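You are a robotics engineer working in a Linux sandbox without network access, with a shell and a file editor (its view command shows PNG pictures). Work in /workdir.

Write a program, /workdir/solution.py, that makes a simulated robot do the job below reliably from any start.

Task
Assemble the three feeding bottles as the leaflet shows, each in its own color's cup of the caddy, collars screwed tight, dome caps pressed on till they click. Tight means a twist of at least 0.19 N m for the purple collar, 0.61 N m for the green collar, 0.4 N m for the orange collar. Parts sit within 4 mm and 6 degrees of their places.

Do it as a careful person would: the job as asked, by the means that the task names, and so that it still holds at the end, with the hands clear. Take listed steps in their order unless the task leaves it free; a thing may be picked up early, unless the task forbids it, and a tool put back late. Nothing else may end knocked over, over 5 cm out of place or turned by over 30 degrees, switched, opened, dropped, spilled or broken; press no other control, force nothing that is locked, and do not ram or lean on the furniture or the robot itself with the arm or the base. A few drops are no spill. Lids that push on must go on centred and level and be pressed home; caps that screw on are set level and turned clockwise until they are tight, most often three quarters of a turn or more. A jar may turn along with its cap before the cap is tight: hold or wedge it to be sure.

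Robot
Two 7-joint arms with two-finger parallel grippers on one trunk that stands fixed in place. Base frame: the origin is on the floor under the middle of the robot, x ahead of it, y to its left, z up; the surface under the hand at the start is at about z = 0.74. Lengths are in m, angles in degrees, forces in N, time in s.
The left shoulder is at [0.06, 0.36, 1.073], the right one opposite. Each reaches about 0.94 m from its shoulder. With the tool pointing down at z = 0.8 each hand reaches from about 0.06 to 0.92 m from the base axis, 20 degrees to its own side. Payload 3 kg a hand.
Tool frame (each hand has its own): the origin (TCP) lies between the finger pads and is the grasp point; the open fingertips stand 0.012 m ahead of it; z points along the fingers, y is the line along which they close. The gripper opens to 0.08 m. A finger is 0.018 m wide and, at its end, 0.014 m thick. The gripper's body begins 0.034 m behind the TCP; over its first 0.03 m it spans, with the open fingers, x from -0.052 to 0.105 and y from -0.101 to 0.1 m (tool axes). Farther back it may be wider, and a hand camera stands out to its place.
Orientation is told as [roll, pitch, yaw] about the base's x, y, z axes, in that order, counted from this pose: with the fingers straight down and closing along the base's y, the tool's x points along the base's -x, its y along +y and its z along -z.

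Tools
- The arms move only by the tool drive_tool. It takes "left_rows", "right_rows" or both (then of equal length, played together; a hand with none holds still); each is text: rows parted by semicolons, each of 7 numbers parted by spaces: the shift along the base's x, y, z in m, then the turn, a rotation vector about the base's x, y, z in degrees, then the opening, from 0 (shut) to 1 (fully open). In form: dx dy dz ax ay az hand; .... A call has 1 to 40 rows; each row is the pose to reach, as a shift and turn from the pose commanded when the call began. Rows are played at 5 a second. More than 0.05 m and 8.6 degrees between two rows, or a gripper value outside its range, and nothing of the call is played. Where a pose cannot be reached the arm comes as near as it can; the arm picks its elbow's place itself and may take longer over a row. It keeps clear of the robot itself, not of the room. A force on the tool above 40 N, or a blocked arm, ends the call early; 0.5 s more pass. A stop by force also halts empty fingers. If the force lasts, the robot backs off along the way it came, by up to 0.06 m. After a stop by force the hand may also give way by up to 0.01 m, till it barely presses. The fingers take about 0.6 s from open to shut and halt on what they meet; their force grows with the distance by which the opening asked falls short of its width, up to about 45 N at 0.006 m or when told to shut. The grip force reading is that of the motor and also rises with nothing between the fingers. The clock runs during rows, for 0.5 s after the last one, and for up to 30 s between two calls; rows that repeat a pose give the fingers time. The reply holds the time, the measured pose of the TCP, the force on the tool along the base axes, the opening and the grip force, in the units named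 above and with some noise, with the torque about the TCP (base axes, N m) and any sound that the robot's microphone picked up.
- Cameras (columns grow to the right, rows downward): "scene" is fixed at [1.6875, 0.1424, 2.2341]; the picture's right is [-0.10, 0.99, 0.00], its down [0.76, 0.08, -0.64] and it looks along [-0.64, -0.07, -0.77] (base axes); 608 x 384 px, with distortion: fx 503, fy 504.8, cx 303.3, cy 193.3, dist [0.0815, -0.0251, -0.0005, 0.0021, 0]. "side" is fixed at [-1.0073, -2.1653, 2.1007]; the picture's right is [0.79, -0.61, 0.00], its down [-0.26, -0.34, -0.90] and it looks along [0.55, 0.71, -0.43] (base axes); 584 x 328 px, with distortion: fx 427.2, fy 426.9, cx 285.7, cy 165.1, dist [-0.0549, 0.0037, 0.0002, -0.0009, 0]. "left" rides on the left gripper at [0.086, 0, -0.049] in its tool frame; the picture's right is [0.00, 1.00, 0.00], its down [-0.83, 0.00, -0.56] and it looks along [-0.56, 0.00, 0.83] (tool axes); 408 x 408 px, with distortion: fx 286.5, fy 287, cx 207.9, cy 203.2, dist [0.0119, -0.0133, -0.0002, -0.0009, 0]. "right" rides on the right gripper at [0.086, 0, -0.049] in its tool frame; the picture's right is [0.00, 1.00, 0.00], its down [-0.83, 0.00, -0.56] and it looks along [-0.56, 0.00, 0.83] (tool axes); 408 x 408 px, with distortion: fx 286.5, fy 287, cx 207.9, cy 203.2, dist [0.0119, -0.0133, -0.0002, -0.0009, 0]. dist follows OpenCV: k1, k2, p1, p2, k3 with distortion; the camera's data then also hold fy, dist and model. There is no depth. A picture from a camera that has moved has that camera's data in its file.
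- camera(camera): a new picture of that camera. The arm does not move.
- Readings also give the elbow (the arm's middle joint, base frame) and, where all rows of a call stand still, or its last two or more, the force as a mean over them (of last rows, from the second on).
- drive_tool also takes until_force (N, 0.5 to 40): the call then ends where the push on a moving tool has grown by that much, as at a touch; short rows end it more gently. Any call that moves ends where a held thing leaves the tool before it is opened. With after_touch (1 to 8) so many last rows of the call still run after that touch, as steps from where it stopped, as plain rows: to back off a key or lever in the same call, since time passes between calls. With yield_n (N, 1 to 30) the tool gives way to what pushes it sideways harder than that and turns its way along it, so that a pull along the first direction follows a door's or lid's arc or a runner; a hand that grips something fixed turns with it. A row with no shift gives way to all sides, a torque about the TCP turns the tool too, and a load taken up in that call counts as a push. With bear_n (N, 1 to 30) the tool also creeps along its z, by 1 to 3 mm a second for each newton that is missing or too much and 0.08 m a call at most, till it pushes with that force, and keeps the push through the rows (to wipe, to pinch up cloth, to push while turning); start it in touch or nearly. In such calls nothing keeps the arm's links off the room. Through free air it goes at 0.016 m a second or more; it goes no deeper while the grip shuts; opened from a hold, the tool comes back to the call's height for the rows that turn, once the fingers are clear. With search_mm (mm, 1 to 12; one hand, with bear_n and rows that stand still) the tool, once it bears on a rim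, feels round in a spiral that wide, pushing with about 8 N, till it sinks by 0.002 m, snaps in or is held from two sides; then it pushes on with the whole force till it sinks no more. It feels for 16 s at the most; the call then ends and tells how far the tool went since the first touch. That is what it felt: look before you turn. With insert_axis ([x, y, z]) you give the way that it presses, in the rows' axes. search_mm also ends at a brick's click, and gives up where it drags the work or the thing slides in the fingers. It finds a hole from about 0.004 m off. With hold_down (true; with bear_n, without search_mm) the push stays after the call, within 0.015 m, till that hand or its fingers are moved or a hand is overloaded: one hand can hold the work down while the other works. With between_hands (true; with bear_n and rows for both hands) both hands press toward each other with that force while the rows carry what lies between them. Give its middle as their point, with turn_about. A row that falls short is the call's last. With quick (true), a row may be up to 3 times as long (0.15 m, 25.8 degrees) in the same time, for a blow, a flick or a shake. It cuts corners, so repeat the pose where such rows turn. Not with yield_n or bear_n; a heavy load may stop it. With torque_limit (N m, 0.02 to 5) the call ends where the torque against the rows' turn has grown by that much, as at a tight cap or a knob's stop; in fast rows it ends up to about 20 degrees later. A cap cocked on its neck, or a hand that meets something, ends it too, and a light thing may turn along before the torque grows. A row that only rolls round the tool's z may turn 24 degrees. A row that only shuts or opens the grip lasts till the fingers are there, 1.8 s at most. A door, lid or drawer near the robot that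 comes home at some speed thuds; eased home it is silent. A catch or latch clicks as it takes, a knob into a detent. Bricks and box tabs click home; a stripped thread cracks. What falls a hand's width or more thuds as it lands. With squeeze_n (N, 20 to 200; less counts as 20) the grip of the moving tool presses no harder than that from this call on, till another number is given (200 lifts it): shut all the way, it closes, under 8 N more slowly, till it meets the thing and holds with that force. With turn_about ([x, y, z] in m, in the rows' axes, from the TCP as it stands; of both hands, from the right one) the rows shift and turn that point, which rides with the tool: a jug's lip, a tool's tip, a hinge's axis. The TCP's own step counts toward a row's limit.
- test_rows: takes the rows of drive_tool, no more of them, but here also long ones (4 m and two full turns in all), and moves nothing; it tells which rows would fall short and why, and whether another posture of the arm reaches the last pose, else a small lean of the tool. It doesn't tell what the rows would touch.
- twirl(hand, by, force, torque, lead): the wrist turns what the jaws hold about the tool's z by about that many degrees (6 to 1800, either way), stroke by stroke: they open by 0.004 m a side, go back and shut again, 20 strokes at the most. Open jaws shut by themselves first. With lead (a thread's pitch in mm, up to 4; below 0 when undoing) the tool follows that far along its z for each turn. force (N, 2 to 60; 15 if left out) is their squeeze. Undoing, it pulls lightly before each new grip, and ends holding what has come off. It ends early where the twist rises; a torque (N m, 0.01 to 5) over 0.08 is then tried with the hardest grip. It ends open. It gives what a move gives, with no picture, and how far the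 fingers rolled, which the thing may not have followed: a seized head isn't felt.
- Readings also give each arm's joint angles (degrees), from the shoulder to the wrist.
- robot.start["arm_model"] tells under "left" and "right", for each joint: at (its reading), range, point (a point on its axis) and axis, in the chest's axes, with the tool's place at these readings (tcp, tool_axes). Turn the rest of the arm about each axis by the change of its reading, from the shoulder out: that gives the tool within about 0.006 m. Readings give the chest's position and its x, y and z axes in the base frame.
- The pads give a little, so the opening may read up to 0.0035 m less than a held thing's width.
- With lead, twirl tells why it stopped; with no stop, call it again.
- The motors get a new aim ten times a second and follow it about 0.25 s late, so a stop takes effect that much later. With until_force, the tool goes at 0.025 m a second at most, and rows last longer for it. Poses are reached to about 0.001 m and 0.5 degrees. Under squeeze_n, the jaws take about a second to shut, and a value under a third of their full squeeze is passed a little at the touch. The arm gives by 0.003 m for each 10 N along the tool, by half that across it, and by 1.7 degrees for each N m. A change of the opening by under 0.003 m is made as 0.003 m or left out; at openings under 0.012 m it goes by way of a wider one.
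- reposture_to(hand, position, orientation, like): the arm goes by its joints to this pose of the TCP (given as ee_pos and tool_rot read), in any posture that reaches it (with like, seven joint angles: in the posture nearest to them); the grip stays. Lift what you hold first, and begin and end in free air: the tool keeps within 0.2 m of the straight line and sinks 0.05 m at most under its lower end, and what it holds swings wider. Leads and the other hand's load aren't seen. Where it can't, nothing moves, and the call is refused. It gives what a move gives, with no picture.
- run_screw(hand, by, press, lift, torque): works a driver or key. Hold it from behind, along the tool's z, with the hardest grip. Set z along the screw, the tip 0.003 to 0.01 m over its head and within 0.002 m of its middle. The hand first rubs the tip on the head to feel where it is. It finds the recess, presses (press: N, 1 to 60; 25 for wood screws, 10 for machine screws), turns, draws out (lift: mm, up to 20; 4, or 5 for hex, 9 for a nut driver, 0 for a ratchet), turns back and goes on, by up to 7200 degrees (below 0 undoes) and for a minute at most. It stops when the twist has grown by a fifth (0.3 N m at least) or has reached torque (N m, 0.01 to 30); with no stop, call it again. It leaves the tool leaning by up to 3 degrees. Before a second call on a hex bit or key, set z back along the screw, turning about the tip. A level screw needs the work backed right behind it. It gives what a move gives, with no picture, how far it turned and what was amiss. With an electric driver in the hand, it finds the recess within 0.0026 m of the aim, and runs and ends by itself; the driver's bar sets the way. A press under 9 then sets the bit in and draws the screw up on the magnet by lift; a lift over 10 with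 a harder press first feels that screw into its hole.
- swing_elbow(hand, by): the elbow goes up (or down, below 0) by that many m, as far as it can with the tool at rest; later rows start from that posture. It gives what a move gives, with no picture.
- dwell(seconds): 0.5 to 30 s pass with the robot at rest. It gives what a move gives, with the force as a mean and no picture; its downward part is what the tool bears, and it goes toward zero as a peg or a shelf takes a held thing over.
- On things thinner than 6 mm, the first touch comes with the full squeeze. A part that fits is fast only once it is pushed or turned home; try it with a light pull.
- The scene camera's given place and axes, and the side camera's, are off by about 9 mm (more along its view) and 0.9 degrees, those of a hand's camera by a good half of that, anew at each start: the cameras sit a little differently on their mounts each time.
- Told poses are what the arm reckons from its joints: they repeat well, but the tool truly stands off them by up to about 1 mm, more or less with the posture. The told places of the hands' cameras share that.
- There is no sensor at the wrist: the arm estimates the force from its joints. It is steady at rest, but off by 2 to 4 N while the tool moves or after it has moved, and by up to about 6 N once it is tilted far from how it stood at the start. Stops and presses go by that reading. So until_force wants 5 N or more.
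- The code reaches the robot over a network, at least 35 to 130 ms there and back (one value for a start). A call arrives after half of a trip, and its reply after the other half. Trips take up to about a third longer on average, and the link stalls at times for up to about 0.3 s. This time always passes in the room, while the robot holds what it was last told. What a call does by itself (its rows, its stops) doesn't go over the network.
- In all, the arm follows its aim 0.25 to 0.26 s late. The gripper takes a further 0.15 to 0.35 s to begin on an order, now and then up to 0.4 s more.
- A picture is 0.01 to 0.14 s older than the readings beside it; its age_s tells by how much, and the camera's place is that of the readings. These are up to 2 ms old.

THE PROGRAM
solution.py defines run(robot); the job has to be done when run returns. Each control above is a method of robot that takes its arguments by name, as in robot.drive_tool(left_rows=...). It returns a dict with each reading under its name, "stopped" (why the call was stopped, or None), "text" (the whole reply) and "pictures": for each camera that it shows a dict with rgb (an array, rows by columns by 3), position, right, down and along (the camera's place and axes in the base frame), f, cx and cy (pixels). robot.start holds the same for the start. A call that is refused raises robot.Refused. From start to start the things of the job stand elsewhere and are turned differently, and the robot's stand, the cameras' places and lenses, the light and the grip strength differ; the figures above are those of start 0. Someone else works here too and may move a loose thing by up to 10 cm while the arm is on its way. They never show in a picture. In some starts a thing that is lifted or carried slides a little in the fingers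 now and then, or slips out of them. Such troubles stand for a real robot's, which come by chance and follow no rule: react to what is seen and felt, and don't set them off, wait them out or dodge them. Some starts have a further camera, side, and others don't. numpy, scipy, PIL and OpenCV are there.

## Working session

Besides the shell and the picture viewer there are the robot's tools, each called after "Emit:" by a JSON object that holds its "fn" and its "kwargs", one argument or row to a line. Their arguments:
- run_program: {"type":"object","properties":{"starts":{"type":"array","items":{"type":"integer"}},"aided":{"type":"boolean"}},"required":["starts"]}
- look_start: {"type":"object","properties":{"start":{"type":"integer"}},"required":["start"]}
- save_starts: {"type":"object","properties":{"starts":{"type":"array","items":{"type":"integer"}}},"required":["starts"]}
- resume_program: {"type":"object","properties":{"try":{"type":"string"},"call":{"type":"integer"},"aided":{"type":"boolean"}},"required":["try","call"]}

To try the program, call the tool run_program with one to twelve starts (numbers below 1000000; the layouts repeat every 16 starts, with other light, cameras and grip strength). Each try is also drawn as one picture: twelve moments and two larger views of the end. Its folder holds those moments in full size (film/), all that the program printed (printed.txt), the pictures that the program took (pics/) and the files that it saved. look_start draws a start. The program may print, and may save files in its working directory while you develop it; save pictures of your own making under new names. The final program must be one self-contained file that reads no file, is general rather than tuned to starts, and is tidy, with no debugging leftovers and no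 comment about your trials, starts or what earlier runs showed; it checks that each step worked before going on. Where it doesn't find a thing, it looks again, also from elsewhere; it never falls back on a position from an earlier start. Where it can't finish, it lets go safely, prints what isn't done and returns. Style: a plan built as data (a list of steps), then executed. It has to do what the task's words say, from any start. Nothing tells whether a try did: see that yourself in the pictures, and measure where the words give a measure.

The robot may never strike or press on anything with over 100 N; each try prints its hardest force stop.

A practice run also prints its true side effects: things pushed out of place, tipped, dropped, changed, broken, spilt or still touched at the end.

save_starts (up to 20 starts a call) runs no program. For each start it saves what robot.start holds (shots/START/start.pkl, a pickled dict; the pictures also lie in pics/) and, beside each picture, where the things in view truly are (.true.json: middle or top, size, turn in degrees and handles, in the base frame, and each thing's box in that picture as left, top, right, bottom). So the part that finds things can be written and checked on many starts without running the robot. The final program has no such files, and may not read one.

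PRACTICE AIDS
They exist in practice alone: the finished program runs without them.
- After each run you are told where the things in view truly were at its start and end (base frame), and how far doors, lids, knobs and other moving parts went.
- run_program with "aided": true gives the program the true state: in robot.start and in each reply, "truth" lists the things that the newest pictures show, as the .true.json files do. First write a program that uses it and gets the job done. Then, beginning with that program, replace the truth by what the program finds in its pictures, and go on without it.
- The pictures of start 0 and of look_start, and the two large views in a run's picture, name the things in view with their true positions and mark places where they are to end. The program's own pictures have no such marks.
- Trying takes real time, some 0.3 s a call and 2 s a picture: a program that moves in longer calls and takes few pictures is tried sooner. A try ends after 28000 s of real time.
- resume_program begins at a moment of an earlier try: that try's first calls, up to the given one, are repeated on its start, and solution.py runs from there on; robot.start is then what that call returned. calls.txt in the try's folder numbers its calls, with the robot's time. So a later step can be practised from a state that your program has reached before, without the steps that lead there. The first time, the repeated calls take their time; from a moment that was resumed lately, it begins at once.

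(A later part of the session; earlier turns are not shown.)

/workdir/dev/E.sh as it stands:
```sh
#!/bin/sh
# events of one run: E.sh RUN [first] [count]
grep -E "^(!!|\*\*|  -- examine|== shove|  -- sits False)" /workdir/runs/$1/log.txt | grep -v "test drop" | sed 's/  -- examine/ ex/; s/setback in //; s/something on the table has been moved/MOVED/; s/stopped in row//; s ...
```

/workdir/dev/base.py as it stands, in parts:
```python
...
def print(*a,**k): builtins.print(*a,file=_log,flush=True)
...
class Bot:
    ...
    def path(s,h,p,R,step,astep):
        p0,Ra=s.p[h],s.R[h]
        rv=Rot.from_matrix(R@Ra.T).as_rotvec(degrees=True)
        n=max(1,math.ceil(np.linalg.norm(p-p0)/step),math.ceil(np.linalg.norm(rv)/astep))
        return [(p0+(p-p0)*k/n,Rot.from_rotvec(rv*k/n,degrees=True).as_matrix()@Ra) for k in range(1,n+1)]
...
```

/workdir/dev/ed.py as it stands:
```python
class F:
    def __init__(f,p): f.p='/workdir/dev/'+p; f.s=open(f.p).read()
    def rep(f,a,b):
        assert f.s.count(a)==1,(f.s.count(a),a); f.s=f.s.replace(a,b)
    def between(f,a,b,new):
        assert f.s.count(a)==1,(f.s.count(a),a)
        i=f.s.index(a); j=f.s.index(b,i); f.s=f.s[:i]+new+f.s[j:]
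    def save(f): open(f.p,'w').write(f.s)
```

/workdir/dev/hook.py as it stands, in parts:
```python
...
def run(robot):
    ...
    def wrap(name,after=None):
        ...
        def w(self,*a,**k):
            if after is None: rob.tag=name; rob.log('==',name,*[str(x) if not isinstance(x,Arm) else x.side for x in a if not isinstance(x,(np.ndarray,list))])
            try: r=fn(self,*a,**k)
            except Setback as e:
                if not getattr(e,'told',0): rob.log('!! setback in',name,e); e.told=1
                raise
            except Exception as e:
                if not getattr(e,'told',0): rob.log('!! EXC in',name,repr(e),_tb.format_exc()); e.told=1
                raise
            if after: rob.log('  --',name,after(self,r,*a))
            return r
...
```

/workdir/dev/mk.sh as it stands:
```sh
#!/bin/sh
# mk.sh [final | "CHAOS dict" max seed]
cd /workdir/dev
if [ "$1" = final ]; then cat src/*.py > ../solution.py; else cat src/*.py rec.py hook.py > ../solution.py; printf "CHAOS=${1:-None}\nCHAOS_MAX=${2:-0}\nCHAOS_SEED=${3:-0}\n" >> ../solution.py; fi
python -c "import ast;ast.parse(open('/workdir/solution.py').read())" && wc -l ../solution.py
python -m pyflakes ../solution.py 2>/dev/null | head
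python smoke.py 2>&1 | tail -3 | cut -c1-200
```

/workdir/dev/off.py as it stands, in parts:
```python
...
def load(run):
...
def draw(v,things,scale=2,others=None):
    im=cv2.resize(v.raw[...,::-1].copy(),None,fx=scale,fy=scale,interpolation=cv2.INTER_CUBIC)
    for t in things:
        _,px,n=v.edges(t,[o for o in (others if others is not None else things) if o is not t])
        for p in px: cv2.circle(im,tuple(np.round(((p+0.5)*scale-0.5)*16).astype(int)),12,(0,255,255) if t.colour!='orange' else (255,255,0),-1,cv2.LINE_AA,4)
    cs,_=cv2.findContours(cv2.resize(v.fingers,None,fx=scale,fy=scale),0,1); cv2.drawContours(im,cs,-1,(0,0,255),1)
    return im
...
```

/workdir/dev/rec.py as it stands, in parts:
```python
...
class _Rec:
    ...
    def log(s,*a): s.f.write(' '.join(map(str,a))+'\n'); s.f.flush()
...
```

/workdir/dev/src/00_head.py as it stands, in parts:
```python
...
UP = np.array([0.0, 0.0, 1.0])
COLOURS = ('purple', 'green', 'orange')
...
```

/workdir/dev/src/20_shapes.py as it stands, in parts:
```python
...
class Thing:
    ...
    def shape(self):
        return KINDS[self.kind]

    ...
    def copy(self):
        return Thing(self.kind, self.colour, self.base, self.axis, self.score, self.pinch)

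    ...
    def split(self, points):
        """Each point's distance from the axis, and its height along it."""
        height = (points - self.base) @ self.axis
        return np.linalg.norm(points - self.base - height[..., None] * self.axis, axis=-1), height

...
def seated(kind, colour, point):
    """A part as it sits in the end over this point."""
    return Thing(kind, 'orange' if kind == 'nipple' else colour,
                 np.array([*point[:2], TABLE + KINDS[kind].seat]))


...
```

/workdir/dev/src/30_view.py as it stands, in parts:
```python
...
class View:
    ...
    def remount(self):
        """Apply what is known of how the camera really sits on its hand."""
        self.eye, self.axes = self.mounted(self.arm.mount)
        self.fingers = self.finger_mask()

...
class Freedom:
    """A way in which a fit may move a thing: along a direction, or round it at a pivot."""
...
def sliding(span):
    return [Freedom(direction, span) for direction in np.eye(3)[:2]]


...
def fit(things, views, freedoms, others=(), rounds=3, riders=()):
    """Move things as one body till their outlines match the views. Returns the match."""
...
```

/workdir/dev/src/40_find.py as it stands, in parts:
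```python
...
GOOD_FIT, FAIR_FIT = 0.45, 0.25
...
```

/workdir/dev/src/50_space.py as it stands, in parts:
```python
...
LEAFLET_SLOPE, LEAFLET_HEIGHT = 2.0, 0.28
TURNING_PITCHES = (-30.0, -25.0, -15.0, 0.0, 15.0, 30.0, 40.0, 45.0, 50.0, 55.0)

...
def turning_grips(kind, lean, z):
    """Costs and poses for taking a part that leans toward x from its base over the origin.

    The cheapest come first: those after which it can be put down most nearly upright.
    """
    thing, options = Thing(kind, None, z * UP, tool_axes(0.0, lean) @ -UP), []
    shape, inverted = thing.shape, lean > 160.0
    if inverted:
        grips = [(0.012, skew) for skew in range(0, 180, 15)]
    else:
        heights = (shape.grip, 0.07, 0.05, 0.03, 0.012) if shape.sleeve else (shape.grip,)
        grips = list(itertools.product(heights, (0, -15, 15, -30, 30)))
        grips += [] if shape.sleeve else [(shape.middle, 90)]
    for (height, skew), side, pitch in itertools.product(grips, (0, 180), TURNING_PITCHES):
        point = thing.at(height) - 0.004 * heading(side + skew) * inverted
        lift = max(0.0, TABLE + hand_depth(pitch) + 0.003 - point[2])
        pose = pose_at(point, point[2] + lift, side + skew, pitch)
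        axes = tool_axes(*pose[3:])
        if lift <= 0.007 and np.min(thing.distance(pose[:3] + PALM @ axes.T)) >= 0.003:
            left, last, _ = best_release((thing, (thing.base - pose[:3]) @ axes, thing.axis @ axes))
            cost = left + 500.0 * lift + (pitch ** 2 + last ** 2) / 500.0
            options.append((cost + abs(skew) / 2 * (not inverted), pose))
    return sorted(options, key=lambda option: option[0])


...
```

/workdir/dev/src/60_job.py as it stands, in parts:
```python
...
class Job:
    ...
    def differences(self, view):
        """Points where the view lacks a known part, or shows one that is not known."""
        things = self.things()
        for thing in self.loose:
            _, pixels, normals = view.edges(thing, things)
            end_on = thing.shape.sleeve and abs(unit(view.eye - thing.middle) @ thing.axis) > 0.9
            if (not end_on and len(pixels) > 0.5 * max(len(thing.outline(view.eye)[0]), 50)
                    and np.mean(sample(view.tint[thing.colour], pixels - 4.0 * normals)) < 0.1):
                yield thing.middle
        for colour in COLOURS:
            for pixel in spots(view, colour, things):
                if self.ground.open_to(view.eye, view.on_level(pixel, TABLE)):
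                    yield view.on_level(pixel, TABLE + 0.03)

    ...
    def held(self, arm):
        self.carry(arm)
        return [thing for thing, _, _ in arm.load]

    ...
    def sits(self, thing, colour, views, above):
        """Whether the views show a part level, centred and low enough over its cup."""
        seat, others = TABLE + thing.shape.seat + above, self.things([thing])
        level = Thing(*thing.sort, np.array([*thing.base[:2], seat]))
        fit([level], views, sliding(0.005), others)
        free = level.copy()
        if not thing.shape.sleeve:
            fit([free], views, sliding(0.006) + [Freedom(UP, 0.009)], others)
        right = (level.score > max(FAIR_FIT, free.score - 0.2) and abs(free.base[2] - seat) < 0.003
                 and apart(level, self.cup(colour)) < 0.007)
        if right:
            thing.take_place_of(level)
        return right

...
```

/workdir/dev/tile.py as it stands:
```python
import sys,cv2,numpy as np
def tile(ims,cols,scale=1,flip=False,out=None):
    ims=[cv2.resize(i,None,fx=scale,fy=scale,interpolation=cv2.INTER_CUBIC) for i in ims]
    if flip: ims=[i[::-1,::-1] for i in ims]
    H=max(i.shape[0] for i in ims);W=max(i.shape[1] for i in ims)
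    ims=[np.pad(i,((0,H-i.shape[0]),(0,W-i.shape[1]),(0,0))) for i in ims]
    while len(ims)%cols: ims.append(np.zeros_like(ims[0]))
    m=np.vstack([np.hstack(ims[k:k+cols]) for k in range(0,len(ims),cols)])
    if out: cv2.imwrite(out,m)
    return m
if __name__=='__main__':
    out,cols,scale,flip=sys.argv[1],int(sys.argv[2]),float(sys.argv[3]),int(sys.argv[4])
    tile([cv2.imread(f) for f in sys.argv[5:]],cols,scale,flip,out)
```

```bash
cd /workdir/dev; cat > t7.py <<'EOF'
from off import *
import ast
def views_of(run,idx):
    r='/workdir/runs/'+run; arms,V=load(r)
    M=ast.literal_eval([l for l in open(r+'/log.txt') if 'align_cameras [' in l][-1].split('align_cameras ')[1])
    for a,m in zip(arms.values(),M): a.mount=np.r_[np.array(m[:3])/1000,np.radians(m[3:])]
    vs=[V[i] for i in idx]
    for v in vs: v.remount()
    return vs
if __name__=='__main__':
    vs=views_of('041_start2',[106,107,108,109]); p=np.array([0.787,0.0493,0])
    others=[seated(k,'purple',p) for k in('cup','bottle','nipple')]; ims=[]
    for w in (vs[:1],vs[1:]):
        level=Thing('collar','purple',np.array([*p[:2],0.8492])); fit([level],w,sliding(0.005),others); free=level.copy(); fit([free],w,sliding(0.006)+[Freedom(UP,0.009)],others)
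        print(level.base,level.score,free.base,free.score); ims+=[draw(v,[free],1,others) for v in w]
    tile(ims,4,1,True,'../v/a.png')
EOF
python t7.py
```

```text
[0.79 0.05 0.85] 0.533140609661738 [0.79 0.05 0.85] 0.8460171195593748
[0.79 0.05 0.85] 0.6523168784867827 [0.79 0.05 0.85] 0.9038400622740598
```

```bash
cd /workdir/dev; cat > /tmp/e.py <<'EOF'
import sys; sys.path.insert(0,'/workdir/dev')
from ed import F
f=F('src/60_job.py')
f.rep("""        right = (level.score > max(FAIR_FIT, free.score - 0.2) and abs(free.base[2] - seat) < 0.003
""","""        right = (free.score > FAIR_FIT + 0.1 and abs(free.base[2] - seat) < 0.0035
""")
f.save()
EOF
python /tmp/e.py; for s in 12 15; do echo "# $s"; ./E.sh 041_start$s 1 22 | grep -v "ex True"; done; ./mk.sh; du -sh ../runs; df -h /workdir | tail -1
```

```text
# 12
!! take MOVED
** dropped green bottle 3 of 6
** dropped orange bottle 5 of 8
!! set_down 4 (left hand): the held thing left the tool
== shove orange bottle
      3 !! set_down MOVED
      3 !! set_down MOVED
** dropped nipple 3 of 6
 -- sits False 1v green collar [ 0.6571 -0.0513 0.8562] lean=0.4 s=0.74 err=[ 2. -0.4 6.1] tilt=0
# 15
** dropped nipple 5 of 8
!! take MOVED
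** dropped nipple 8 of 11
!! take the fingers met something on their way to the nipple
** dropped purple bottle nipple purple collar 4 of 7
2215 ../solution.py
Not done: everything. (2 setbacks)
5.9G	../runs
/dev/vda        252G  7.3G   74G   9% /
```

```bash
cd /workdir; f=runs/041_start12/log.txt; n=$(grep -n 'left the tool' $f | head -1 | cut -d: -f1); tail -n +$((n-12)) $f | grep -E "^(==|  --|!!|\*\*)" | sed -E 's/ +/ /g; s/setback in //' | cut -c1-150 | grep -v -E "sight|take_stock" | head -36; grep -B6 "fingers met" runs/041_start15/log.txt | head -7 | sed -E 's/ q=\[[^]]*\]//; s/ +/ /g' | cut -c1-150
```

```text
== set_down left
!! set_down stopped in row 4 (left hand): the held thing left the tool; the commanded pose is now the measured one
== recover
 -- examine True orange [0.768 0.064 0.77 ] orange bottle [0.7732 0.0145 0.7701] lean=90.4 s=0.83 err=[-0.9 0.1 1.7] tilt=90
== seat bottle orange
== shift orange bottle
== shove orange bottle
 -- examine True orange [0.778 0.084 0.77 ] orange bottle [0.763 0.0297 0.768 ] lean=90.0 s=0.81 err=[-0.1 -0.4 1. ] tilt=90
== shift orange bottle
== take left orange bottle
== set_down left
 -- see_held orange bottle [0.7577 0.0327 0.922 ] lean=90.2 s=0.75 err=[ 6.1 -14. -2.2] tilt=89 in tool [-11.1 0.2 -2.7] [55.4 0. ]
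 -- differences [[0.602, 0.036, 0.77]] tool [0.63 0.15 0.91]
!! set_down something on the table has been moved
== recover
== set_down left
 -- see_held orange bottle [0.6371 0.1464 0.9221] lean=89.9 s=0.75 err=[ 9.4 12.8 -1.9] tilt=89 in tool [-11.1 0.2 -2.7] [55.4 0. ]
 -- differences [[0.459, 0.152, 0.77]] tool [0.54 0.24 0.9 ]
!! set_down something on the table has been moved
== set_down left
 -- see_held orange bottle [0.5444 0.2286 0.9221] lean=89.8 s=0.75 err=[14.7 5.4 -1.8] tilt=89 in tool [-11.1 0.2 -2.7] [55.4 0. ]
 -- differences [[0.48, 0.244, 0.77]] tool [0.54 0.34 0.9 ]
!! set_down something on the table has been moved
 -- examine True orange [0.775 0.08 0.782] orange bottle [0.7703 0.034 0.768 ] lean=90.0 s=0.80 err=[-0.6 0.4 1. ] tilt=90
== seat bottle orange
== shift orange bottle
== take left orange bottle
== set_down left
 -- see_held orange bottle [0.7644 0.0361 0.9425] lean=90.0 s=0.91 err=[ 3.6 -14.7 -3.5] tilt=85 in tool [-10.3 -0.1 -6.8] [49.6 -0. ]
 -- differences [[0.457, 0.113, 0.752], [0.544, 0.073, 0.77]] tool [0.63 0.15 0.9 ]
!! set_down something on the table has been moved
== recover
== set_down left
 -- see_held orange bottle [0.6373 0.1461 0.9419] lean=90.3 s=0.91 err=[11.6 11.4 -4.4] tilt=86 in tool [-10.3 -0.1 -6.8] [49.6 -0. ]
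 -- differences [[0.561, 0.224, 0.77]] tool [0.54 0.34 0.9 ]
!! set_down something on the table has been moved
#331 pic 70 left
 -- sight True nipple [ 0.6309 -0.088 0.7464] lean=19.6 s=0.85 err=[-1.7 0. 0.7] tilt=21
#332 [546] L 4r p=[0.6231, -0.0886, 0.8197] r=[-0.1, 49.7, 179.3] F=[1.1, 0.4, -0.2] Tz=0.15 w=0.053 
#333 [547] L 4r p=[0.6234, -0.0877, 0.8196] r=[-0.1, 49.8, 179.3] F=[1.0, 0.4, -0.1] Tz=0.11 w=0.053 
#334 [551] L 14r p=[0.623, -0.0883, 0.7729] r=[-0.1, 49.7, 179.3] F=[1.5, -0.8, -0.5] Tz=0.0 w=0.053 {'until_force': 6.0}
 >> stopped in row 14 (left hand): touch
!! setback in take the fingers met something on their way to the nipple
```

```bash
cd /workdir; f=runs/041_start12/log.txt; grep -B1 "differences" $f | grep pic | awk '{printf "%s ",$3}'; cat dev/sh.py | head -20
```

```text
84 86 88 101 103 105 118 import pickle,sys,cv2
from tile import tile
def shots(run): return pickle.load(open(f'/workdir/runs/{run}/shots.pkl','rb'))
if __name__=='__main__':
    S=shots(sys.argv[1]); idx=eval(sys.argv[2]); 
    tile([S[i]['pic']['rgb'][...,::-1] for i in idx],int(sys.argv[3]),float(sys.argv[4]) if len(sys.argv)>4 else 1,True,'/workdir/v/a.png')
```

```bash
cd /workdir/dev; python sh.py 041_start12 "[83,84,86]" 3 0.8
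```

```text
(no output)
```

View /workdir/v/a.png

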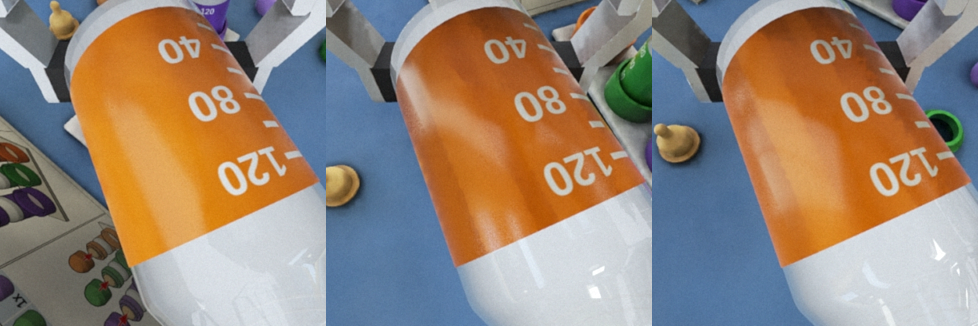

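```bash
cd /workdir; f=runs/041_start12/log.txt; for p in 83 100 117; do n=$(grep -n "pic $p " $f | cut -d: -f1); sed -n "$((n-7)),$((n+1))p" $f | grep -E "squeeze|sight|see_held" | sed -E 's/ q=\[[^]]*\]//; s/ +/ /g' | cut -c1-170; done; grep -E "^(==|  --|!!|\*\*)" $f | sed -E 's/ +/ /g; s/setback in //' | cut -c1-140 | grep -v -E "sight|take_stock" | awk '/0.561, 0.224/{f=1} f' | sed -n 3,16p
```

```text
 -- sight True orange bottle [0.7624 0.0292 0.768 ] lean=90.0 s=0.75 err=[-0.7 -0.9 1. ] tilt=90
#366 [608] L 4r p=[0.7661, 0.0401, 0.7682] r=[0.1, 14.9, -139.6] F=[-2.3, 1.9, 0.3] Tz=0.09 w=0.0574 {'squeeze_n': 20}
 -- see_held orange bottle [0.7577 0.0327 0.922 ] lean=90.2 s=0.75 err=[ 6.1 -14. -2.2] tilt=89 in tool [-11.1 0.2 -2.7] [55.4 0. ]
 -- sight True orange bottle [0.7693 0.0326 0.768 ] lean=90.0 s=0.91 err=[-1.6 -1. 1. ] tilt=90
#424 [708] L 4r p=[0.7738, 0.044, 0.7672] r=[0.0, 30.0, -141.1] F=[-1.1, 0.6, -0.3] Tz=-0.07 w=0.0571 {'squeeze_n': 20}
 -- see_held orange bottle [0.7644 0.0361 0.9425] lean=90.0 s=0.91 err=[ 3.6 -14.7 -3.5] tilt=85 in tool [-10.3 -0.1 -6.8] [49.6 -0. ]
 -- sight True orange bottle [0.7746 0.0384 0.768 ] lean=90.0 s=0.85 err=[-1. -1.1 0. ] tilt=90
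#484 [814] L 4r p=[0.7795, 0.0492, 0.7682] r=[0.3, 30.1, -143.8] F=[-2.0, 0.1, -0.2] Tz=0.07 w=0.0575 {'squeeze_n': 20}
 -- see_held orange bottle [0.7692 0.0428 0.943 ] lean=89.9 s=0.85 err=[ 3.1 -15.1 -5. ] tilt=84 in tool [-10.4 -0.1 -5.8] [49.6 -0. ]
== set_down left
 -- see_held orange bottle [0.5529 0.3428 0.943 ] lean=90.2 s=0.91 err=[-2.4 15.3 -4.1] tilt=86 in tool [-10.3 -0.1 -6.8] [49.6 -0. ]
 -- differences [[0.531, 0.324, 0.77]] tool [0.48 0.42 0.9 ]
!! set_down something on the table has been moved
 -- examine True orange [0.782 0.083 0.786] orange bottle [0.7755 0.0391 0.768 ] lean=90.0 s=0.81 err=[-0. -0.4 0. ] tilt=90
== seat bottle orange
== shift orange bottle
== take left orange bottle
== set_down left
 -- see_held orange bottle [0.7692 0.0428 0.943 ] lean=89.9 s=0.85 err=[ 3.1 -15.1 -5. ] tilt=84 in tool [-10.4 -0.1 -5.8] [49.6 -0. ]
 -- differences [[0.457, 0.113, 0.752], [0.548, 0.072, 0.77]] tool [0.63 0.15 0.9 ]
 -- examine True orange [0.6 0.161 0.765] orange bottle [0.6209 0.1671 0.768 ] lean=90.0 s=0.90 err=[-1.2 0.2 1. ] tilt=90
== shift orange bottle
== take right orange bottle
```

```bash
cd /workdir/dev; cat > /tmp/e.py <<'EOF'
import sys; sys.path.insert(0,'/workdir/dev')
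from ed import F
f=F('src/50_space.py')
f.rep("""        heights = (shape.grip, 0.07, 0.05, 0.03, 0.012) if shape.sleeve else (shape.grip,)
        grips = list(itertools.product(heights, (0, -15, 15, -30, 30)))
        grips += [] if shape.sleeve else [(shape.middle, 90)]
""","""        grips = [*itertools.product((shape.grip, 0.012), (0, -15, 15)),
                 *itertools.product((0.07, 0.05, 0.03), SKEWS)]
    else:
        grips = [*((shape.grip, skew) for skew in SKEWS), (shape.middle, 90)]
""")
f.rep("""for skew in range(0, 180, 15)]
    else:
""","""for skew in range(0, 180, 15)]
    elif shape.sleeve:
""")
f.rep("TURNING_PITCHES = (","SKEWS = (0, -15, 15, -30, 30)\nTURNING_PITCHES = (")
f.save()
f=F('src/60_job.py')
f.rep("""        for colour in COLOURS:
            for pixel in spots(view, colour, things):
""","""        blinding = [thing.colour for thing in self.held(view.arm) if thing.fallen]
        for colour in COLOURS:
            for pixel in spots(view, colour, things) if colour not in blinding else ():
""")
f.save()
EOF
python /tmp/e.py; ./mk.sh
```

```text
2218 ../solution.py
Not done: everything. (2 setbacks)
```

Emit:
{"fn": "run_program", "kwargs": {
  "starts": [200,201,202,203,204,205,206,207,208,209,210,211],
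  "aided": true
}}

```text
start 200: the program ran to its end; ended at 1067 s after 691 calls; force stops 0; side effects: none; picture: runs/042_start200/film.png
truly, at the start (base frame, m): bottle caddy middle [0.723, -0.054, 0.758], turned 143.0 degrees; purple feeding bottle middle [0.463, -0.054, 0.793], turned 158.0 degrees; bottle nipple middle [0.743, -0.384, 0.762], turned -36.0 degrees; green feeding bottle middle [0.831, -0.237, 0.793], turned -76.0 degrees; bottle nipple middle [0.858, 0.205, 0.762], turned -142.0 degrees; orange feeding bottle middle [0.693, 0.185, 0.793], turned -133.0 degrees; bottle nipple middle [0.63, -0.276, 0.762], turned -67.0 degrees; purple collar middle [0.436, -0.322, 0.752], turned -142.0 degrees; purple dome cap middle [0.595, 0.324, 0.76], turned 128.0 degrees; green collar middle [0.534, 0.032, 0.752], turned -86.0 degrees; green dome cap middle [0.537, -0.296, 0.76], turned 6.0 degrees; orange collar middle [0.74, -0.288, 0.752], turned 14.0 degrees; orange dome cap middle [0.465, -0.169, 0.76], turned -145.0 degrees
truly, at the end (base frame, m): bottle caddy middle [0.723, -0.054, 0.758], turned 143.0 degrees; purple feeding bottle middle [0.791, -0.105, 0.802], turned -86.0 degrees; bottle nipple middle [0.72, -0.054, 0.872], turned 119.0 degrees; green feeding bottle middle [0.721, -0.054, 0.802], turned 84.0 degrees; bottle nipple middle [0.655, -0.004, 0.872], turned -23.0 degrees; orange feeding bottle middle [0.655, -0.003, 0.802], turned -10.0 degrees; bottle nipple middle [0.79, -0.105, 0.872], turned 76.0 degrees; purple collar middle [0.791, -0.105, 0.856], turned 131.0 degrees; purple dome cap middle [0.791, -0.105, 0.882], turned 87.0 degrees; green collar middle [0.721, -0.054, 0.856], turned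 -138.0 degrees; green dome cap middle [0.721, -0.054, 0.882], turned 18.0 degrees; orange collar middle [0.655, -0.003, 0.856], turned -55.0 degrees; orange dome cap middle [0.655, -0.003, 0.882], turned -148.0 degrees
Done. (1 setbacks)

start 201: the program ran to its end; ended at 1084 s after 662 calls; force stops 0; side effects: none; picture: runs/042_start201/film.png
truly, at the start (base frame, m): bottle caddy middle [0.754, -0.004, 0.758], turned -100.0 degrees; purple feeding bottle middle [0.72, 0.215, 0.793], turned 5.0 degrees; bottle nipple middle [0.703, -0.374, 0.762], turned 93.0 degrees; green feeding bottle middle [0.621, -0.23, 0.793], turned 63.0 degrees; bottle nipple middle [0.621, 0.092, 0.762], turned 28.0 degrees; orange feeding bottle middle [0.361, 0.103, 0.793], turned -33.0 degrees; bottle nipple middle [0.639, -0.056, 0.762], turned 62.0 degrees; purple collar middle [0.499, -0.276, 0.752], turned -160.0 degrees; purple dome cap middle [0.46, 0.313, 0.76], turned -134.0 degrees; green collar middle [0.767, 0.311, 0.752], turned 76.0 degrees; green dome cap middle [0.592, -0.371, 0.76], turned 57.0 degrees; orange collar middle [0.902, -0.317, 0.752], turned 3.0 degrees; orange dome cap middle [0.527, -0.122, 0.76], turned -93.0 degrees
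truly, at the end (base frame, m): bottle caddy middle [0.755, -0.004, 0.758], turned -100.0 degrees; purple feeding bottle middle [0.768, 0.08, 0.802], turned 132.0 degrees; bottle nipple middle [0.74, -0.088, 0.872], turned -105.0 degrees; green feeding bottle middle [0.754, -0.005, 0.802], turned -140.0 degrees; bottle nipple middle [0.769, 0.081, 0.872], turned 167.0 degrees; orange feeding bottle middle [0.74, -0.088, 0.802], turned 71.0 degrees; bottle nipple middle [0.754, -0.004, 0.872], turned -156.0 degrees; purple collar middle [0.768, 0.08, 0.856], turned 118.0 degrees; purple dome cap middle [0.768, 0.08, 0.882], turned -148.0 degrees; green collar middle [0.754, -0.005, 0.856], turned -47.0 degrees; green dome cap middle [0.754, -0.005, 0.882], turned 84.0 degrees; orange collar middle [0.74, -0.088, 0.856], turned -71.0 degrees; orange dome cap middle [0.74, -0.088, 0.882], turned -99.0 degrees
Done. (0 setbacks)

start 202: the program ran to its end; ended at 1102 s after 703 calls; force stops 0; side effects: none; picture: runs/042_start202/film.png
truly, at the start (base frame, m): bottle caddy middle [0.739, -0.014, 0.758], turned -101.0 degrees; purple feeding bottle middle [0.551, 0.107, 0.793], turned -99.0 degrees; bottle nipple middle [0.517, 0.027, 0.762], turned -10.0 degrees; green feeding bottle middle [0.56, -0.356, 0.793], turned 86.0 degrees; bottle nipple middle [0.688, 0.167, 0.762], turned -108.0 degrees; orange feeding bottle middle [0.712, 0.303, 0.793], turned -62.0 degrees; bottle nipple middle [0.584, -0.256, 0.762], turned -119.0 degrees; purple collar middle [0.625, -0.074, 0.752], turned -92.0 degrees; purple dome cap middle [0.528, 0.336, 0.76], turned 49.0 degrees; green collar middle [0.798, 0.238, 0.752], turned -3.0 degrees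; green dome cap middle [0.852, -0.292, 0.76], turned 25.0 degrees; orange collar middle [0.723, -0.293, 0.752], turned -162.0 degrees; orange dome cap middle [0.406, 0.08, 0.76], turned -23.0 degrees
truly, at the end (base frame, m): bottle caddy middle [0.74, -0.014, 0.758], turned -102.0 degrees; purple feeding bottle middle [0.756, 0.07, 0.802], turned 37.0 degrees; bottle nipple middle [0.737, -0.014, 0.872], turned 106.0 degrees; green feeding bottle middle [0.738, -0.014, 0.802], turned -118.0 degrees; orange feeding bottle middle [0.722, -0.096, 0.802], turned 41.0 degrees; purple collar middle [0.756, 0.07, 0.856], turned 141.0 degrees; purple dome cap middle [0.756, 0.07, 0.882], turned 23.0 degrees; green collar middle [0.738, -0.014, 0.856], turned -137.0 degrees; green dome cap middle [0.738, -0.014, 0.882], turned 42.0 degrees; orange collar middle [0.722, -0.096, 0.856], turned 136.0 degrees; orange dome cap middle [0.722, -0.096, 0.882], turned -53.0 degrees
Done. (1 setbacks)

start 203: the program ran to its end; ended at 1072 s after 678 calls; force stops 0; side effects: none; picture: runs/042_start203/film.png
truly, at the start (base frame, m): bottle caddy middle [0.63, -0.122, 0.758], turned -82.0 degrees; purple feeding bottle middle [0.66, 0.064, 0.793], turned 12.0 degrees; bottle nipple middle [0.439, -0.482, 0.762], turned 71.0 degrees; green feeding bottle middle [0.518, -0.281, 0.793], turned 5.0 degrees; bottle nipple middle [0.643, 0.223, 0.762], turned -89.0 degrees; orange feeding bottle middle [0.774, -0.131, 0.793], turned 59.0 degrees; bottle nipple middle [0.802, -0.253, 0.762], turned -151.0 degrees; purple collar middle [0.532, -0.496, 0.752], turned -139.0 degrees; purple dome cap middle [0.567, 0.203, 0.76], turned 170.0 degrees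; green collar middle [0.741, -0.005, 0.752], turned -12.0 degrees; green dome cap middle [0.853, -0.543, 0.76], turned 115.0 degrees; orange collar middle [0.791, -0.363, 0.752], turned 54.0 degrees; orange dome cap middle [0.576, 0.066, 0.76], turned 114.0 degrees
truly, at the end (base frame, m): bottle caddy middle [0.631, -0.122, 0.758], turned -83.0 degrees; purple feeding bottle middle [0.619, -0.038, 0.802], turned 114.0 degrees; bottle nipple middle [0.641, -0.205, 0.872], turned -83.0 degrees; green feeding bottle middle [0.63, -0.122, 0.802], turned 177.0 degrees; bottle nipple middle [0.619, -0.039, 0.872], turned -6.0 degrees; orange feeding bottle middle [0.641, -0.205, 0.802], turned -131.0 degrees; bottle nipple middle [0.63, -0.122, 0.872], turned 23.0 degrees; purple collar middle [0.619, -0.038, 0.856], turned -166.0 degrees; purple dome cap middle [0.619, -0.038, 0.882], turned 153.0 degrees; green collar middle [0.63, -0.122, 0.856], turned -115.0 degrees; green dome cap middle [0.63, -0.122, 0.882], turned 171.0 degrees; orange collar middle [0.641, -0.205, 0.856], turned 10.0 degrees; orange dome cap middle [0.641, -0.205, 0.882], turned 106.0 degrees
Done. (1 setbacks)

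start 204: the program ran to its end; ended at 1010 s after 664 calls; force stops 0; side effects: none; picture: runs/042_start204/film.png
truly, at the start (base frame, m): bottle caddy middle [0.656, -0.051, 0.758], turned 0.0 degrees; purple feeding bottle middle [0.653, 0.134, 0.793], turned -139.0 degrees; bottle nipple middle [0.411, -0.227, 0.762], turned -66.0 degrees; green feeding bottle middle [0.476, -0.122, 0.793], turned -5.0 degrees; bottle nipple middle [0.673, 0.293, 0.762], turned 34.0 degrees; orange feeding bottle middle [0.789, 0.205, 0.793], turned -12.0 degrees; bottle nipple middle [0.676, -0.213, 0.762], turned 50.0 degrees; purple collar middle [0.774, -0.448, 0.752], turned 45.0 degrees; purple dome cap middle [0.437, -0.007, 0.76], turned -74.0 degrees; green collar middle [0.458, 0.113, 0.752], turned -38.0 degrees; green dome cap middle [0.348, -0.34, 0.76], turned -96.0 degrees; orange collar middle [0.5, -0.264, 0.752], turned 78.0 degrees; orange dome cap middle [0.581, -0.21, 0.76], turned 2.0 degrees
truly, at the end (base frame, m): bottle caddy middle [0.656, -0.052, 0.758], turned 0.0 degrees; purple feeding bottle middle [0.57, -0.052, 0.802], turned -23.0 degrees; bottle nipple middle [0.569, -0.051, 0.872], turned 80.0 degrees; green feeding bottle middle [0.655, -0.053, 0.802], turned 136.0 degrees; bottle nipple middle [0.742, -0.051, 0.872], turned 142.0 degrees; orange feeding bottle middle [0.741, -0.052, 0.802], turned 105.0 degrees; bottle nipple middle [0.655, -0.053, 0.872], turned -152.0 degrees; purple collar middle [0.57, -0.052, 0.856], turned -10.0 degrees; purple dome cap middle [0.57, -0.052, 0.882], turned -86.0 degrees; green collar middle [0.655, -0.053, 0.856], turned -111.0 degrees; green dome cap middle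 [0.655, -0.053, 0.882], turned -43.0 degrees; orange collar middle [0.741, -0.052, 0.856], turned 11.0 degrees; orange dome cap middle [0.741, -0.052, 0.882], turned 10.0 degrees
Done. (4 setbacks)

start 205: the program ran to its end; ended at 1019 s after 670 calls; force stops 0; side effects: none; picture: runs/042_start205/film.png
truly, at the start (base frame, m): bottle caddy middle [0.69, -0.09, 0.758], turned -90.0 degrees; purple feeding bottle middle [0.575, -0.1, 0.793], turned -162.0 degrees; bottle nipple middle [0.512, -0.185, 0.762], turned -112.0 degrees; green feeding bottle middle [0.584, -0.332, 0.793], turned -168.0 degrees; bottle nipple middle [0.783, -0.089, 0.762], turned 1.0 degrees; orange feeding bottle middle [0.673, 0.186, 0.793], turned -25.0 degrees; bottle nipple middle [0.586, -0.211, 0.762], turned 77.0 degrees; purple collar middle [0.723, -0.361, 0.752], turned 77.0 degrees; purple dome cap middle [0.48, -0.016, 0.76], turned 121.0 degrees; green collar middle [0.363, -0.004, 0.752], turned -138.0 degrees; green dome cap middle [0.471, -0.439, 0.76], turned 2.0 degrees; orange collar middle [0.639, -0.459, 0.752], turned 89.0 degrees; orange dome cap middle [0.399, -0.18, 0.76], turned 40.0 degrees
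truly, at the end (base frame, m): bottle caddy middle [0.69, -0.089, 0.758], turned -90.0 degrees; purple feeding bottle middle [0.691, -0.004, 0.802], turned -23.0 degrees; green feeding bottle middle [0.689, -0.09, 0.802], turned -17.0 degrees; bottle nipple middle [0.691, -0.005, 0.872], turned 167.0 degrees; orange feeding bottle middle [0.689, -0.174, 0.802], turned 85.0 degrees; purple collar middle [0.691, -0.004, 0.856], turned 25.0 degrees; purple dome cap middle [0.691, -0.004, 0.882], turned 110.0 degrees; green collar middle [0.689, -0.09, 0.856], turned 128.0 degrees; green dome cap middle [0.689, -0.09, 0.882], turned 37.0 degrees; orange collar middle [0.689, -0.174, 0.856], turned 46.0 degrees; orange dome cap middle [0.689, -0.174, 0.882], turned 40.0 degrees
Done. (0 setbacks)

start 206: the program ran to its end; ended at 1065 s after 688 calls; force stops 0; side effects: none; picture: runs/042_start206/film.png
truly, at the start (base frame, m): bottle caddy middle [0.499, 0.056, 0.758], turned -179.0 degrees; purple feeding bottle middle [0.705, 0.184, 0.793], turned 95.0 degrees; bottle nipple middle [0.688, -0.183, 0.762], turned 31.0 degrees; green feeding bottle middle [0.582, -0.187, 0.793], turned -69.0 degrees; bottle nipple middle [0.717, 0.048, 0.762], turned -30.0 degrees; orange feeding bottle middle [0.731, 0.451, 0.793], turned -113.0 degrees; bottle nipple middle [0.744, -0.05, 0.762], turned 60.0 degrees; purple collar middle [0.751, -0.268, 0.752], turned 86.0 degrees; purple dome cap middle [0.5, 0.189, 0.76], turned 48.0 degrees; green collar middle [0.93, 0.331, 0.752], turned -47.0 degrees; green dome cap middle [0.768, -0.14, 0.76], turned 114.0 degrees; orange collar middle [0.583, -0.325, 0.752], turned -11.0 degrees; orange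 dome cap middle [0.811, 0.348, 0.76], turned 8.0 degrees
truly, at the end (base frame, m): bottle caddy middle [0.5, 0.062, 0.758], turned -178.0 degrees; purple feeding bottle middle [0.584, 0.064, 0.802], turned -127.0 degrees; green feeding bottle middle [0.499, 0.061, 0.802], turned 103.0 degrees; orange feeding bottle middle [0.415, 0.058, 0.802], turned -21.0 degrees; purple collar middle [0.584, 0.064, 0.856], turned 22.0 degrees; purple dome cap middle [0.584, 0.064, 0.882], turned 59.0 degrees; green collar middle [0.499, 0.061, 0.856], turned 130.0 degrees; green dome cap middle [0.499, 0.061, 0.882], turned 148.0 degrees; orange collar middle [0.415, 0.058, 0.856], turned -55.0 degrees; orange dome cap middle [0.415, 0.058, 0.882], turned -31.0 degrees
Done. (1 setbacks)

start 207: the program ran to its end; ended at 1053 s after 677 calls; force stops 0; side effects: none; picture: runs/042_start207/film.png
truly, at the start (base frame, m): bottle caddy middle [0.685, -0.051, 0.758], turned -90.0 degrees; purple feeding bottle middle [0.862, 0.24, 0.793], turned -55.0 degrees; bottle nipple middle [0.566, 0.025, 0.762], turned -170.0 degrees; green feeding bottle middle [0.697, -0.447, 0.793], turned 157.0 degrees; bottle nipple middle [0.443, 0.023, 0.762], turned 176.0 degrees; orange feeding bottle middle [0.398, 0.209, 0.793], turned 169.0 degrees; bottle nipple middle [0.43, -0.202, 0.762], turned -87.0 degrees; purple collar middle [0.673, -0.287, 0.752], turned 73.0 degrees; purple dome cap middle [0.69, 0.19, 0.76], turned 112.0 degrees; green collar middle [0.547, 0.21, 0.752], turned 34.0 degrees; green dome cap middle [0.518, -0.095, 0.76], turned -147.0 degrees; orange collar middle [0.519, -0.222, 0.752], turned -16.0 degrees; orange dome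 cap middle [0.596, 0.363, 0.76], turned 122.0 degrees
truly, at the end (base frame, m): bottle caddy middle [0.686, -0.051, 0.758], turned -90.0 degrees; purple feeding bottle middle [0.685, 0.033, 0.802], turned 65.0 degrees; bottle nipple middle [0.684, 0.032, 0.872], turned -24.0 degrees; green feeding bottle middle [0.685, -0.051, 0.802], turned -33.0 degrees; orange feeding bottle middle [0.687, -0.135, 0.802], turned -67.0 degrees; bottle nipple middle [0.686, -0.136, 0.872], turned 66.0 degrees; purple collar middle [0.685, 0.033, 0.856], turned 22.0 degrees; purple dome cap middle [0.685, 0.033, 0.882], turned 106.0 degrees; green collar middle [0.685, -0.051, 0.856], turned -79.0 degrees; green dome cap middle [0.685, -0.051, 0.882], turned -140.0 degrees; orange collar middle [0.687, -0.135, 0.856], turned -94.0 degrees; orange dome cap middle [0.687, -0.135, 0.882], turned 83.0 degrees
Done. (1 setbacks)

start 208: the program ran to its end; ended at 1001 s after 632 calls; force stops 0; side effects: none; picture: runs/042_start208/film.png
truly, at the start (base frame, m): bottle caddy middle [0.682, -0.079, 0.758], turned -102.0 degrees; purple feeding bottle middle [0.669, 0.267, 0.793], turned 149.0 degrees; bottle nipple middle [0.441, -0.01, 0.762], turned -59.0 degrees; green feeding bottle middle [0.532, -0.329, 0.793], turned 37.0 degrees; bottle nipple middle [0.529, 0.16, 0.762], turned 173.0 degrees; orange feeding bottle middle [0.631, 0.386, 0.793], turned 165.0 degrees; bottle nipple middle [0.474, -0.155, 0.762], turned -87.0 degrees; purple collar middle [0.863, -0.268, 0.752], turned -164.0 degrees; purple dome cap middle [0.605, 0.171, 0.76], turned -12.0 degrees; green collar middle [0.708, 0.175, 0.752], turned -33.0 degrees; green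 dome cap middle [0.664, -0.326, 0.76], turned 128.0 degrees; orange collar middle [0.389, -0.326, 0.752], turned -81.0 degrees; orange dome cap middle [0.567, -0.058, 0.76], turned 15.0 degrees
truly, at the end (base frame, m): bottle caddy middle [0.683, -0.078, 0.758], turned -102.0 degrees; purple feeding bottle middle [0.699, 0.004, 0.802], turned -91.0 degrees; bottle nipple middle [0.666, -0.161, 0.872], turned 49.0 degrees; green feeding bottle middle [0.684, -0.08, 0.802], turned 139.0 degrees; bottle nipple middle [0.7, 0.003, 0.872], turned -52.0 degrees; orange feeding bottle middle [0.666, -0.161, 0.802], turned -105.0 degrees; bottle nipple middle [0.684, -0.08, 0.872], turned -7.0 degrees; purple collar middle [0.699, 0.004, 0.856], turned 107.0 degrees; purple dome cap middle [0.699, 0.004, 0.882], turned -21.0 degrees; green collar middle [0.684, -0.08, 0.856], turned -152.0 degrees; green dome cap middle [0.684, -0.08, 0.882], turned 149.0 degrees; orange collar middle [0.666, -0.161, 0.856], turned -158.0 degrees; orange dome cap middle [0.666, -0.161, 0.882], turned 14.0 degrees
Done. (0 setbacks)

start 209: the program ran to its end; ended at 996 s after 645 calls; force stops 0; side effects: none; picture: runs/042_start209/film.png
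truly, at the start (base frame, m): bottle caddy middle [0.713, 0.005, 0.758], turned -101.0 degrees; purple feeding bottle middle [0.601, 0.236, 0.793], turned -83.0 degrees; bottle nipple middle [0.44, -0.191, 0.762], turned -79.0 degrees; green feeding bottle middle [0.677, -0.269, 0.793], turned -176.0 degrees; bottle nipple middle [0.556, -0.012, 0.762], turned 144.0 degrees; orange feeding bottle middle [0.737, 0.198, 0.793], turned -93.0 degrees; bottle nipple middle [0.629, -0.177, 0.762], turned 44.0 degrees; purple collar middle [0.53, -0.211, 0.752], turned -79.0 degrees; purple dome cap middle [0.442, 0.124, 0.76], turned 144.0 degrees; green collar middle [0.498, 0.229, 0.752], turned -3.0 degrees; green dome cap middle [0.726, -0.179, 0.76], turned -27.0 degrees; orange collar middle [0.764, -0.329, 0.752], turned -59.0 degrees; orange dome cap middle [0.6, 0.088, 0.76], turned -15.0 degrees; leaflet middle [0.902, 0.075, 0.873], turned -88.0 degrees
truly, at the end (base frame, m): bottle caddy middle [0.714, 0.005, 0.758], turned -101.0 degrees; purple feeding bottle middle [0.729, 0.089, 0.802], turned 36.0 degrees; green feeding bottle middle [0.712, 0.005, 0.802], turned -5.0 degrees; orange feeding bottle middle [0.697, -0.077, 0.802], turned 18.0 degrees; purple collar middle [0.729, 0.089, 0.856], turned -170.0 degrees; purple dome cap middle [0.729, 0.089, 0.882], turned 154.0 degrees; green collar middle [0.712, 0.005, 0.856], turned -133.0 degrees; green dome cap middle [0.712, 0.005, 0.882], turned -63.0 degrees; orange collar middle [0.697, -0.077, 0.856], turned -122.0 degrees; orange dome cap middle [0.697, -0.077, 0.882], turned -21.0 degrees
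Done. (1 setbacks)

start 210: the program ran to its end; ended at 1902 s after 1165 calls; force stops 0; side effects: none; picture: runs/042_start210/film.png
truly, at the start (base frame, m): bottle caddy middle [0.853, 0.124, 0.758], turned 93.0 degrees; purple feeding bottle middle [0.673, -0.052, 0.793], turned 84.0 degrees; bottle nipple middle [0.801, -0.319, 0.762], turned 15.0 degrees; green feeding bottle middle [0.846, -0.233, 0.793], turned 133.0 degrees; bottle nipple middle [0.718, 0.056, 0.762], turned -118.0 degrees; orange feeding bottle middle [0.584, 0.135, 0.793], turned -172.0 degrees; bottle nipple middle [0.726, -0.386, 0.762], turned -61.0 degrees; purple collar middle [0.501, 0.006, 0.752], turned 0.0 degrees; purple dome cap middle [0.805, 0.385, 0.76], turned 148.0 degrees; green collar middle [0.675, 0.335, 0.752], turned 29.0 degrees; green dome cap middle [0.651, -0.185, 0.76], turned 160.0 degrees; orange collar middle [0.719, -0.295, 0.752], turned -51.0 degrees; orange dome cap middle [0.668, 0.152, 0.76], turned 96.0 degrees
truly, at the end (base frame, m): bottle caddy middle [0.809, 0.131, 0.758], turned 73.0 degrees; purple feeding bottle middle [0.782, 0.051, 0.802], turned -130.0 degrees; green feeding bottle middle [0.808, 0.132, 0.802], turned -9.0 degrees; orange feeding bottle middle [0.834, 0.211, 0.802], turned 9.0 degrees; purple collar middle [0.782, 0.051, 0.856], turned -98.0 degrees; purple dome cap middle [0.782, 0.051, 0.882], turned 123.0 degrees; green collar middle [0.808, 0.132, 0.856], turned 44.0 degrees; green dome cap middle [0.808, 0.132, 0.882], turned -118.0 degrees; orange collar middle [0.834, 0.211, 0.856], turned -70.0 degrees; orange dome cap middle [0.834, 0.211, 0.882], turned 124.0 degrees
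Not done: orange dome clicked on (9 setbacks)

start 211: the program ran to its end; ended at 1903 s after 1212 calls; force stops 0; side effects: none; picture: runs/042_start211/film.png
truly, at the start (base frame, m): bottle caddy middle [0.681, -0.172, 0.758], turned -84.0 degrees; purple feeding bottle middle [0.744, 0.092, 0.793], turned -164.0 degrees; bottle nipple middle [0.718, -0.362, 0.762], turned 42.0 degrees; green feeding bottle middle [0.686, -0.515, 0.793], turned -111.0 degrees; bottle nipple middle [0.538, -0.016, 0.762], turned 2.0 degrees; orange feeding bottle middle [0.843, 0.145, 0.793], turned -161.0 degrees; bottle nipple middle [0.546, -0.268, 0.762], turned 157.0 degrees; purple collar middle [0.453, -0.533, 0.752], turned 51.0 degrees; purple dome cap middle [0.504, -0.095, 0.76], turned 162.0 degrees; green collar middle [0.561, 0.112, 0.752], turned -116.0 degrees; green dome cap middle [0.414, -0.114, 0.76], turned -127.0 degrees; orange collar middle [0.842, -0.485, 0.752], turned -44.0 degrees; orange dome cap middle [0.456, -0.255, 0.76], turned -61.0 degrees; leaflet middle [0.915, -0.16, 0.873], turned -91.0 degrees
truly, at the end (base frame, m): bottle caddy middle [0.699, -0.167, 0.758], turned -88.0 degrees; purple feeding bottle middle [0.694, -0.083, 0.802], turned 153.0 degrees; bottle nipple middle [0.703, -0.252, 0.872], turned 156.0 degrees; green feeding bottle middle [0.698, -0.167, 0.802], turned -7.0 degrees; orange feeding bottle middle [0.702, -0.251, 0.802], turned -175.0 degrees; bottle nipple middle [0.699, -0.168, 0.872], turned -113.0 degrees; purple collar middle [0.694, -0.083, 0.856], turned -44.0 degrees; purple dome cap middle [0.694, -0.083, 0.882], turned 157.0 degrees; green collar middle [0.698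, -0.167, 0.856], turned 62.0 degrees; green dome cap middle [0.698, -0.167, 0.882], turned -127.0 degrees; orange collar middle [0.702, -0.251, 0.856], turned 174.0 degrees; orange dome cap middle [0.702, -0.251, 0.882], turned -46.0 degrees
Done. (4 setbacks)
```

```bash
cd /workdir; for s in 200 202 203 204 206 207 209 210 211; do echo "# $s"; dev/E.sh 042_start$s 1 16 | cut -c1-125; done
```

```text
# 200
!! put_on 4 (right hand): the held thing left the tool
 ex True orange [ 0.799 -0.236 0.759] orange collar [ 0.8033 -0.2336 0.74 ] lean=0.0 s=1.00 err=[-0.7 0.4 -0.1] tilt=0
# 202
== shove green bottle
!! shove the green bottle cannot be reached
 ex True green [ 0.542 -0.337 0.784] green bottle [ 0.5602 -0.3553 0.74 ] lean=0.0 s=0.87 err=[0.2 0.7 0. ] tilt=0
 -- sits False 1v purple dome [0.7565 0.0687 0.8579] lean=0.3 s=0.77 err=[ 0.3 -0.2 -3.6] tilt=0
# 203
!! take MOVED
 ex True orange [0.507 0.111 0.762] orange dome [0.5061 0.1131 0.74 ] lean=0.0 s=0.71 err=[0.1 0.1 0.5] tilt=0
# 204
!! take out of reach
!! recover out of reach
!! take out of reach
!! recover out of reach
# 206
!! tighten 3 (left hand): the held thing left the tool
 ex True green [0.505 0.068 0.842] green assembly [0.4988 0.0614 0.7491] lean=0.0 s=0.89 err=[-0.2 -0.6 0.1] tilt=0
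# 207
!! take MOVED
 ex True orange [0.49 0.09 0.756] nipple [0.4888 0.0896 0.74 ] lean=0.0 s=0.80 err=[-0.2 -0.4 0.6] tilt=0
# 209
!! align_cameras MOVED
 ex True purple [0.609 0.319 0.764] purple bottle [0.6189 0.3296 0.74 ] lean=0.0 s=0.87 err=[-0.1 -0.4 0. ] tilt=0
# 210
!! put_on 5 (left hand): the held thing left the tool
 ex True green [ 0.681 -0.085 0.766] green dome [ 0.6816 -0.0859 0.7785] lean=177.5 s=0.84 err=[ 0.3 1.4 -2. ] tilt=180
 ex True green [ 0.64 -0.12 0.77] green dome [ 0.6222 -0.1004 0.781 ] lean=180.0 s=0.76 err=[0.2 0.6 0.5] tilt=180
 ex True green [ 0.62 -0.099 0.768] green dome [ 0.5899 -0.0743 0.781 ] lean=180.0 s=0.77 err=[-0.1 0.7 0.5] tilt=180
 ex True green [ 0.58 -0.08 0.768] green dome [ 0.4985 -0.034 0.765 ] lean=90.0 s=0.73 err=[0.2 0.9 0. ] tilt=90
 ex True green [ 0.521 -0.039 0.76 ] green dome [ 0.5157 -0.0351 0.74 ] lean=0.0 s=0.74 err=[0.7 0.9 0.5] tilt=0
 -- sits False 1v green dome [0.8087 0.1318 0.8621] lean=0.2 s=0.34 err=[ 0.7 -0.2 0.6] tilt=0
 -- sits False 1v orange dome [0.8348 0.2113 0.861 ] lean=0.3 s=0.31 err=[ 0.7 0.3 -0.5] tilt=0
 -- sits False 3v orange dome [0.8343 0.2117 0.861 ] lean=0.3 s=0.31 err=[ 0.2 0.7 -0.5] tilt=0
!! cap the orange dome does not sit right
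 -- sits False 1v orange dome [0.8345 0.2117 0.861 ] lean=0.3 s=0.31 err=[ 0.4 0.8 -0.5] tilt=0
 -- sits False 3v orange dome [0.8343 0.2118 0.861 ] lean=0.3 s=0.31 err=[ 0.2 0.8 -0.5] tilt=0
!! cap the orange dome does not sit right
 -- sits False 1v orange dome [0.8347 0.2116 0.861 ] lean=0.3 s=0.31 err=[ 0.6 0.7 -0.5] tilt=0
 -- sits False 3v orange dome [0.8344 0.2117 0.861 ] lean=0.3 s=0.31 err=[ 0.3 0.7 -0.5] tilt=0
!! cap the orange dome does not sit right
# 211
!! put_on 3 (left hand): the held thing left the tool
 ex True purple [0.821 0.098 0.77 ] purple bottle [0.775 0.1035 0.768 ] lean=90.0 s=0.86 err=[-0.1 -0.3 0. ] tilt=90
 ex True purple [0.66 0.24 0.768] purple bottle [0.6191 0.2485 0.768 ] lean=90.0 s=0.90 err=[ 0.1 -0.3 1. ] tilt=90
 ex True purple [0.66 0.24 0.78] purple bottle [0.6598 0.2396 0.74 ] lean=0.0 s=0.84 err=[-0.2 -0.4 0. ] tilt=0
!! set_down 5 (left hand): the held thing left the tool
 ex True orange [0.844 0.147 0.77 ] orange bottle [0.7967 0.126 0.768 ] lean=90.0 s=0.91 err=[-0.2 -0.3 0. ] tilt=90
 ex True orange [0.801 0.22 0.768] orange bottle [0.8012 0.262 0.768 ] lean=90.0 s=0.90 err=[ 0.1 -0. 1. ] tilt=90
 ex True orange [0.801 0.221 0.767] orange bottle [0.7875 0.1814 0.768 ] lean=90.0 s=0.90 err=[ 0.3 -0.3 1. ] tilt=90
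 ex True orange [0.42 0.161 0.78 ] orange bottle [0.4195 0.1606 0.74 ] lean=0.0 s=0.79 err=[ 0.5 -0.4 0. ] tilt=0
!! put_on 4 (right hand): the held thing left the tool
 ex True orange [0.476 0.169 0.768] orange bottle [0.4387 0.1643 0.768 ] lean=90.0 s=0.89 err=[-0.4 -0.1 0. ] tilt=90
!! set_down 18 (left hand): the held thing left the tool
 ex True orange [0.345 0.243 0.765] orange bottle [0.3502 0.2284 0.8459] lean=179.9 s=0.83 err=[ 0.2 0.3 -0.1] tilt=180
 ex True orange [0.5 0.26 0.768] orange bottle [0.5328 0.2823 0.768 ] lean=90.0 s=0.89 err=[0.5 0.3 0. ] tilt=90
 ex True orange [0.42 0.16 0.78] orange bottle [0.4198 0.1605 0.74 ] lean=0.0 s=0.78 err=[-0.2 -0.5 0. ] tilt=0
 -- sits False 1v purple collar [ 0.6864 -0.0825 0.8504] lean=0.0 s=0.63 err=[4.4 1.5 6.3] tilt=0
```

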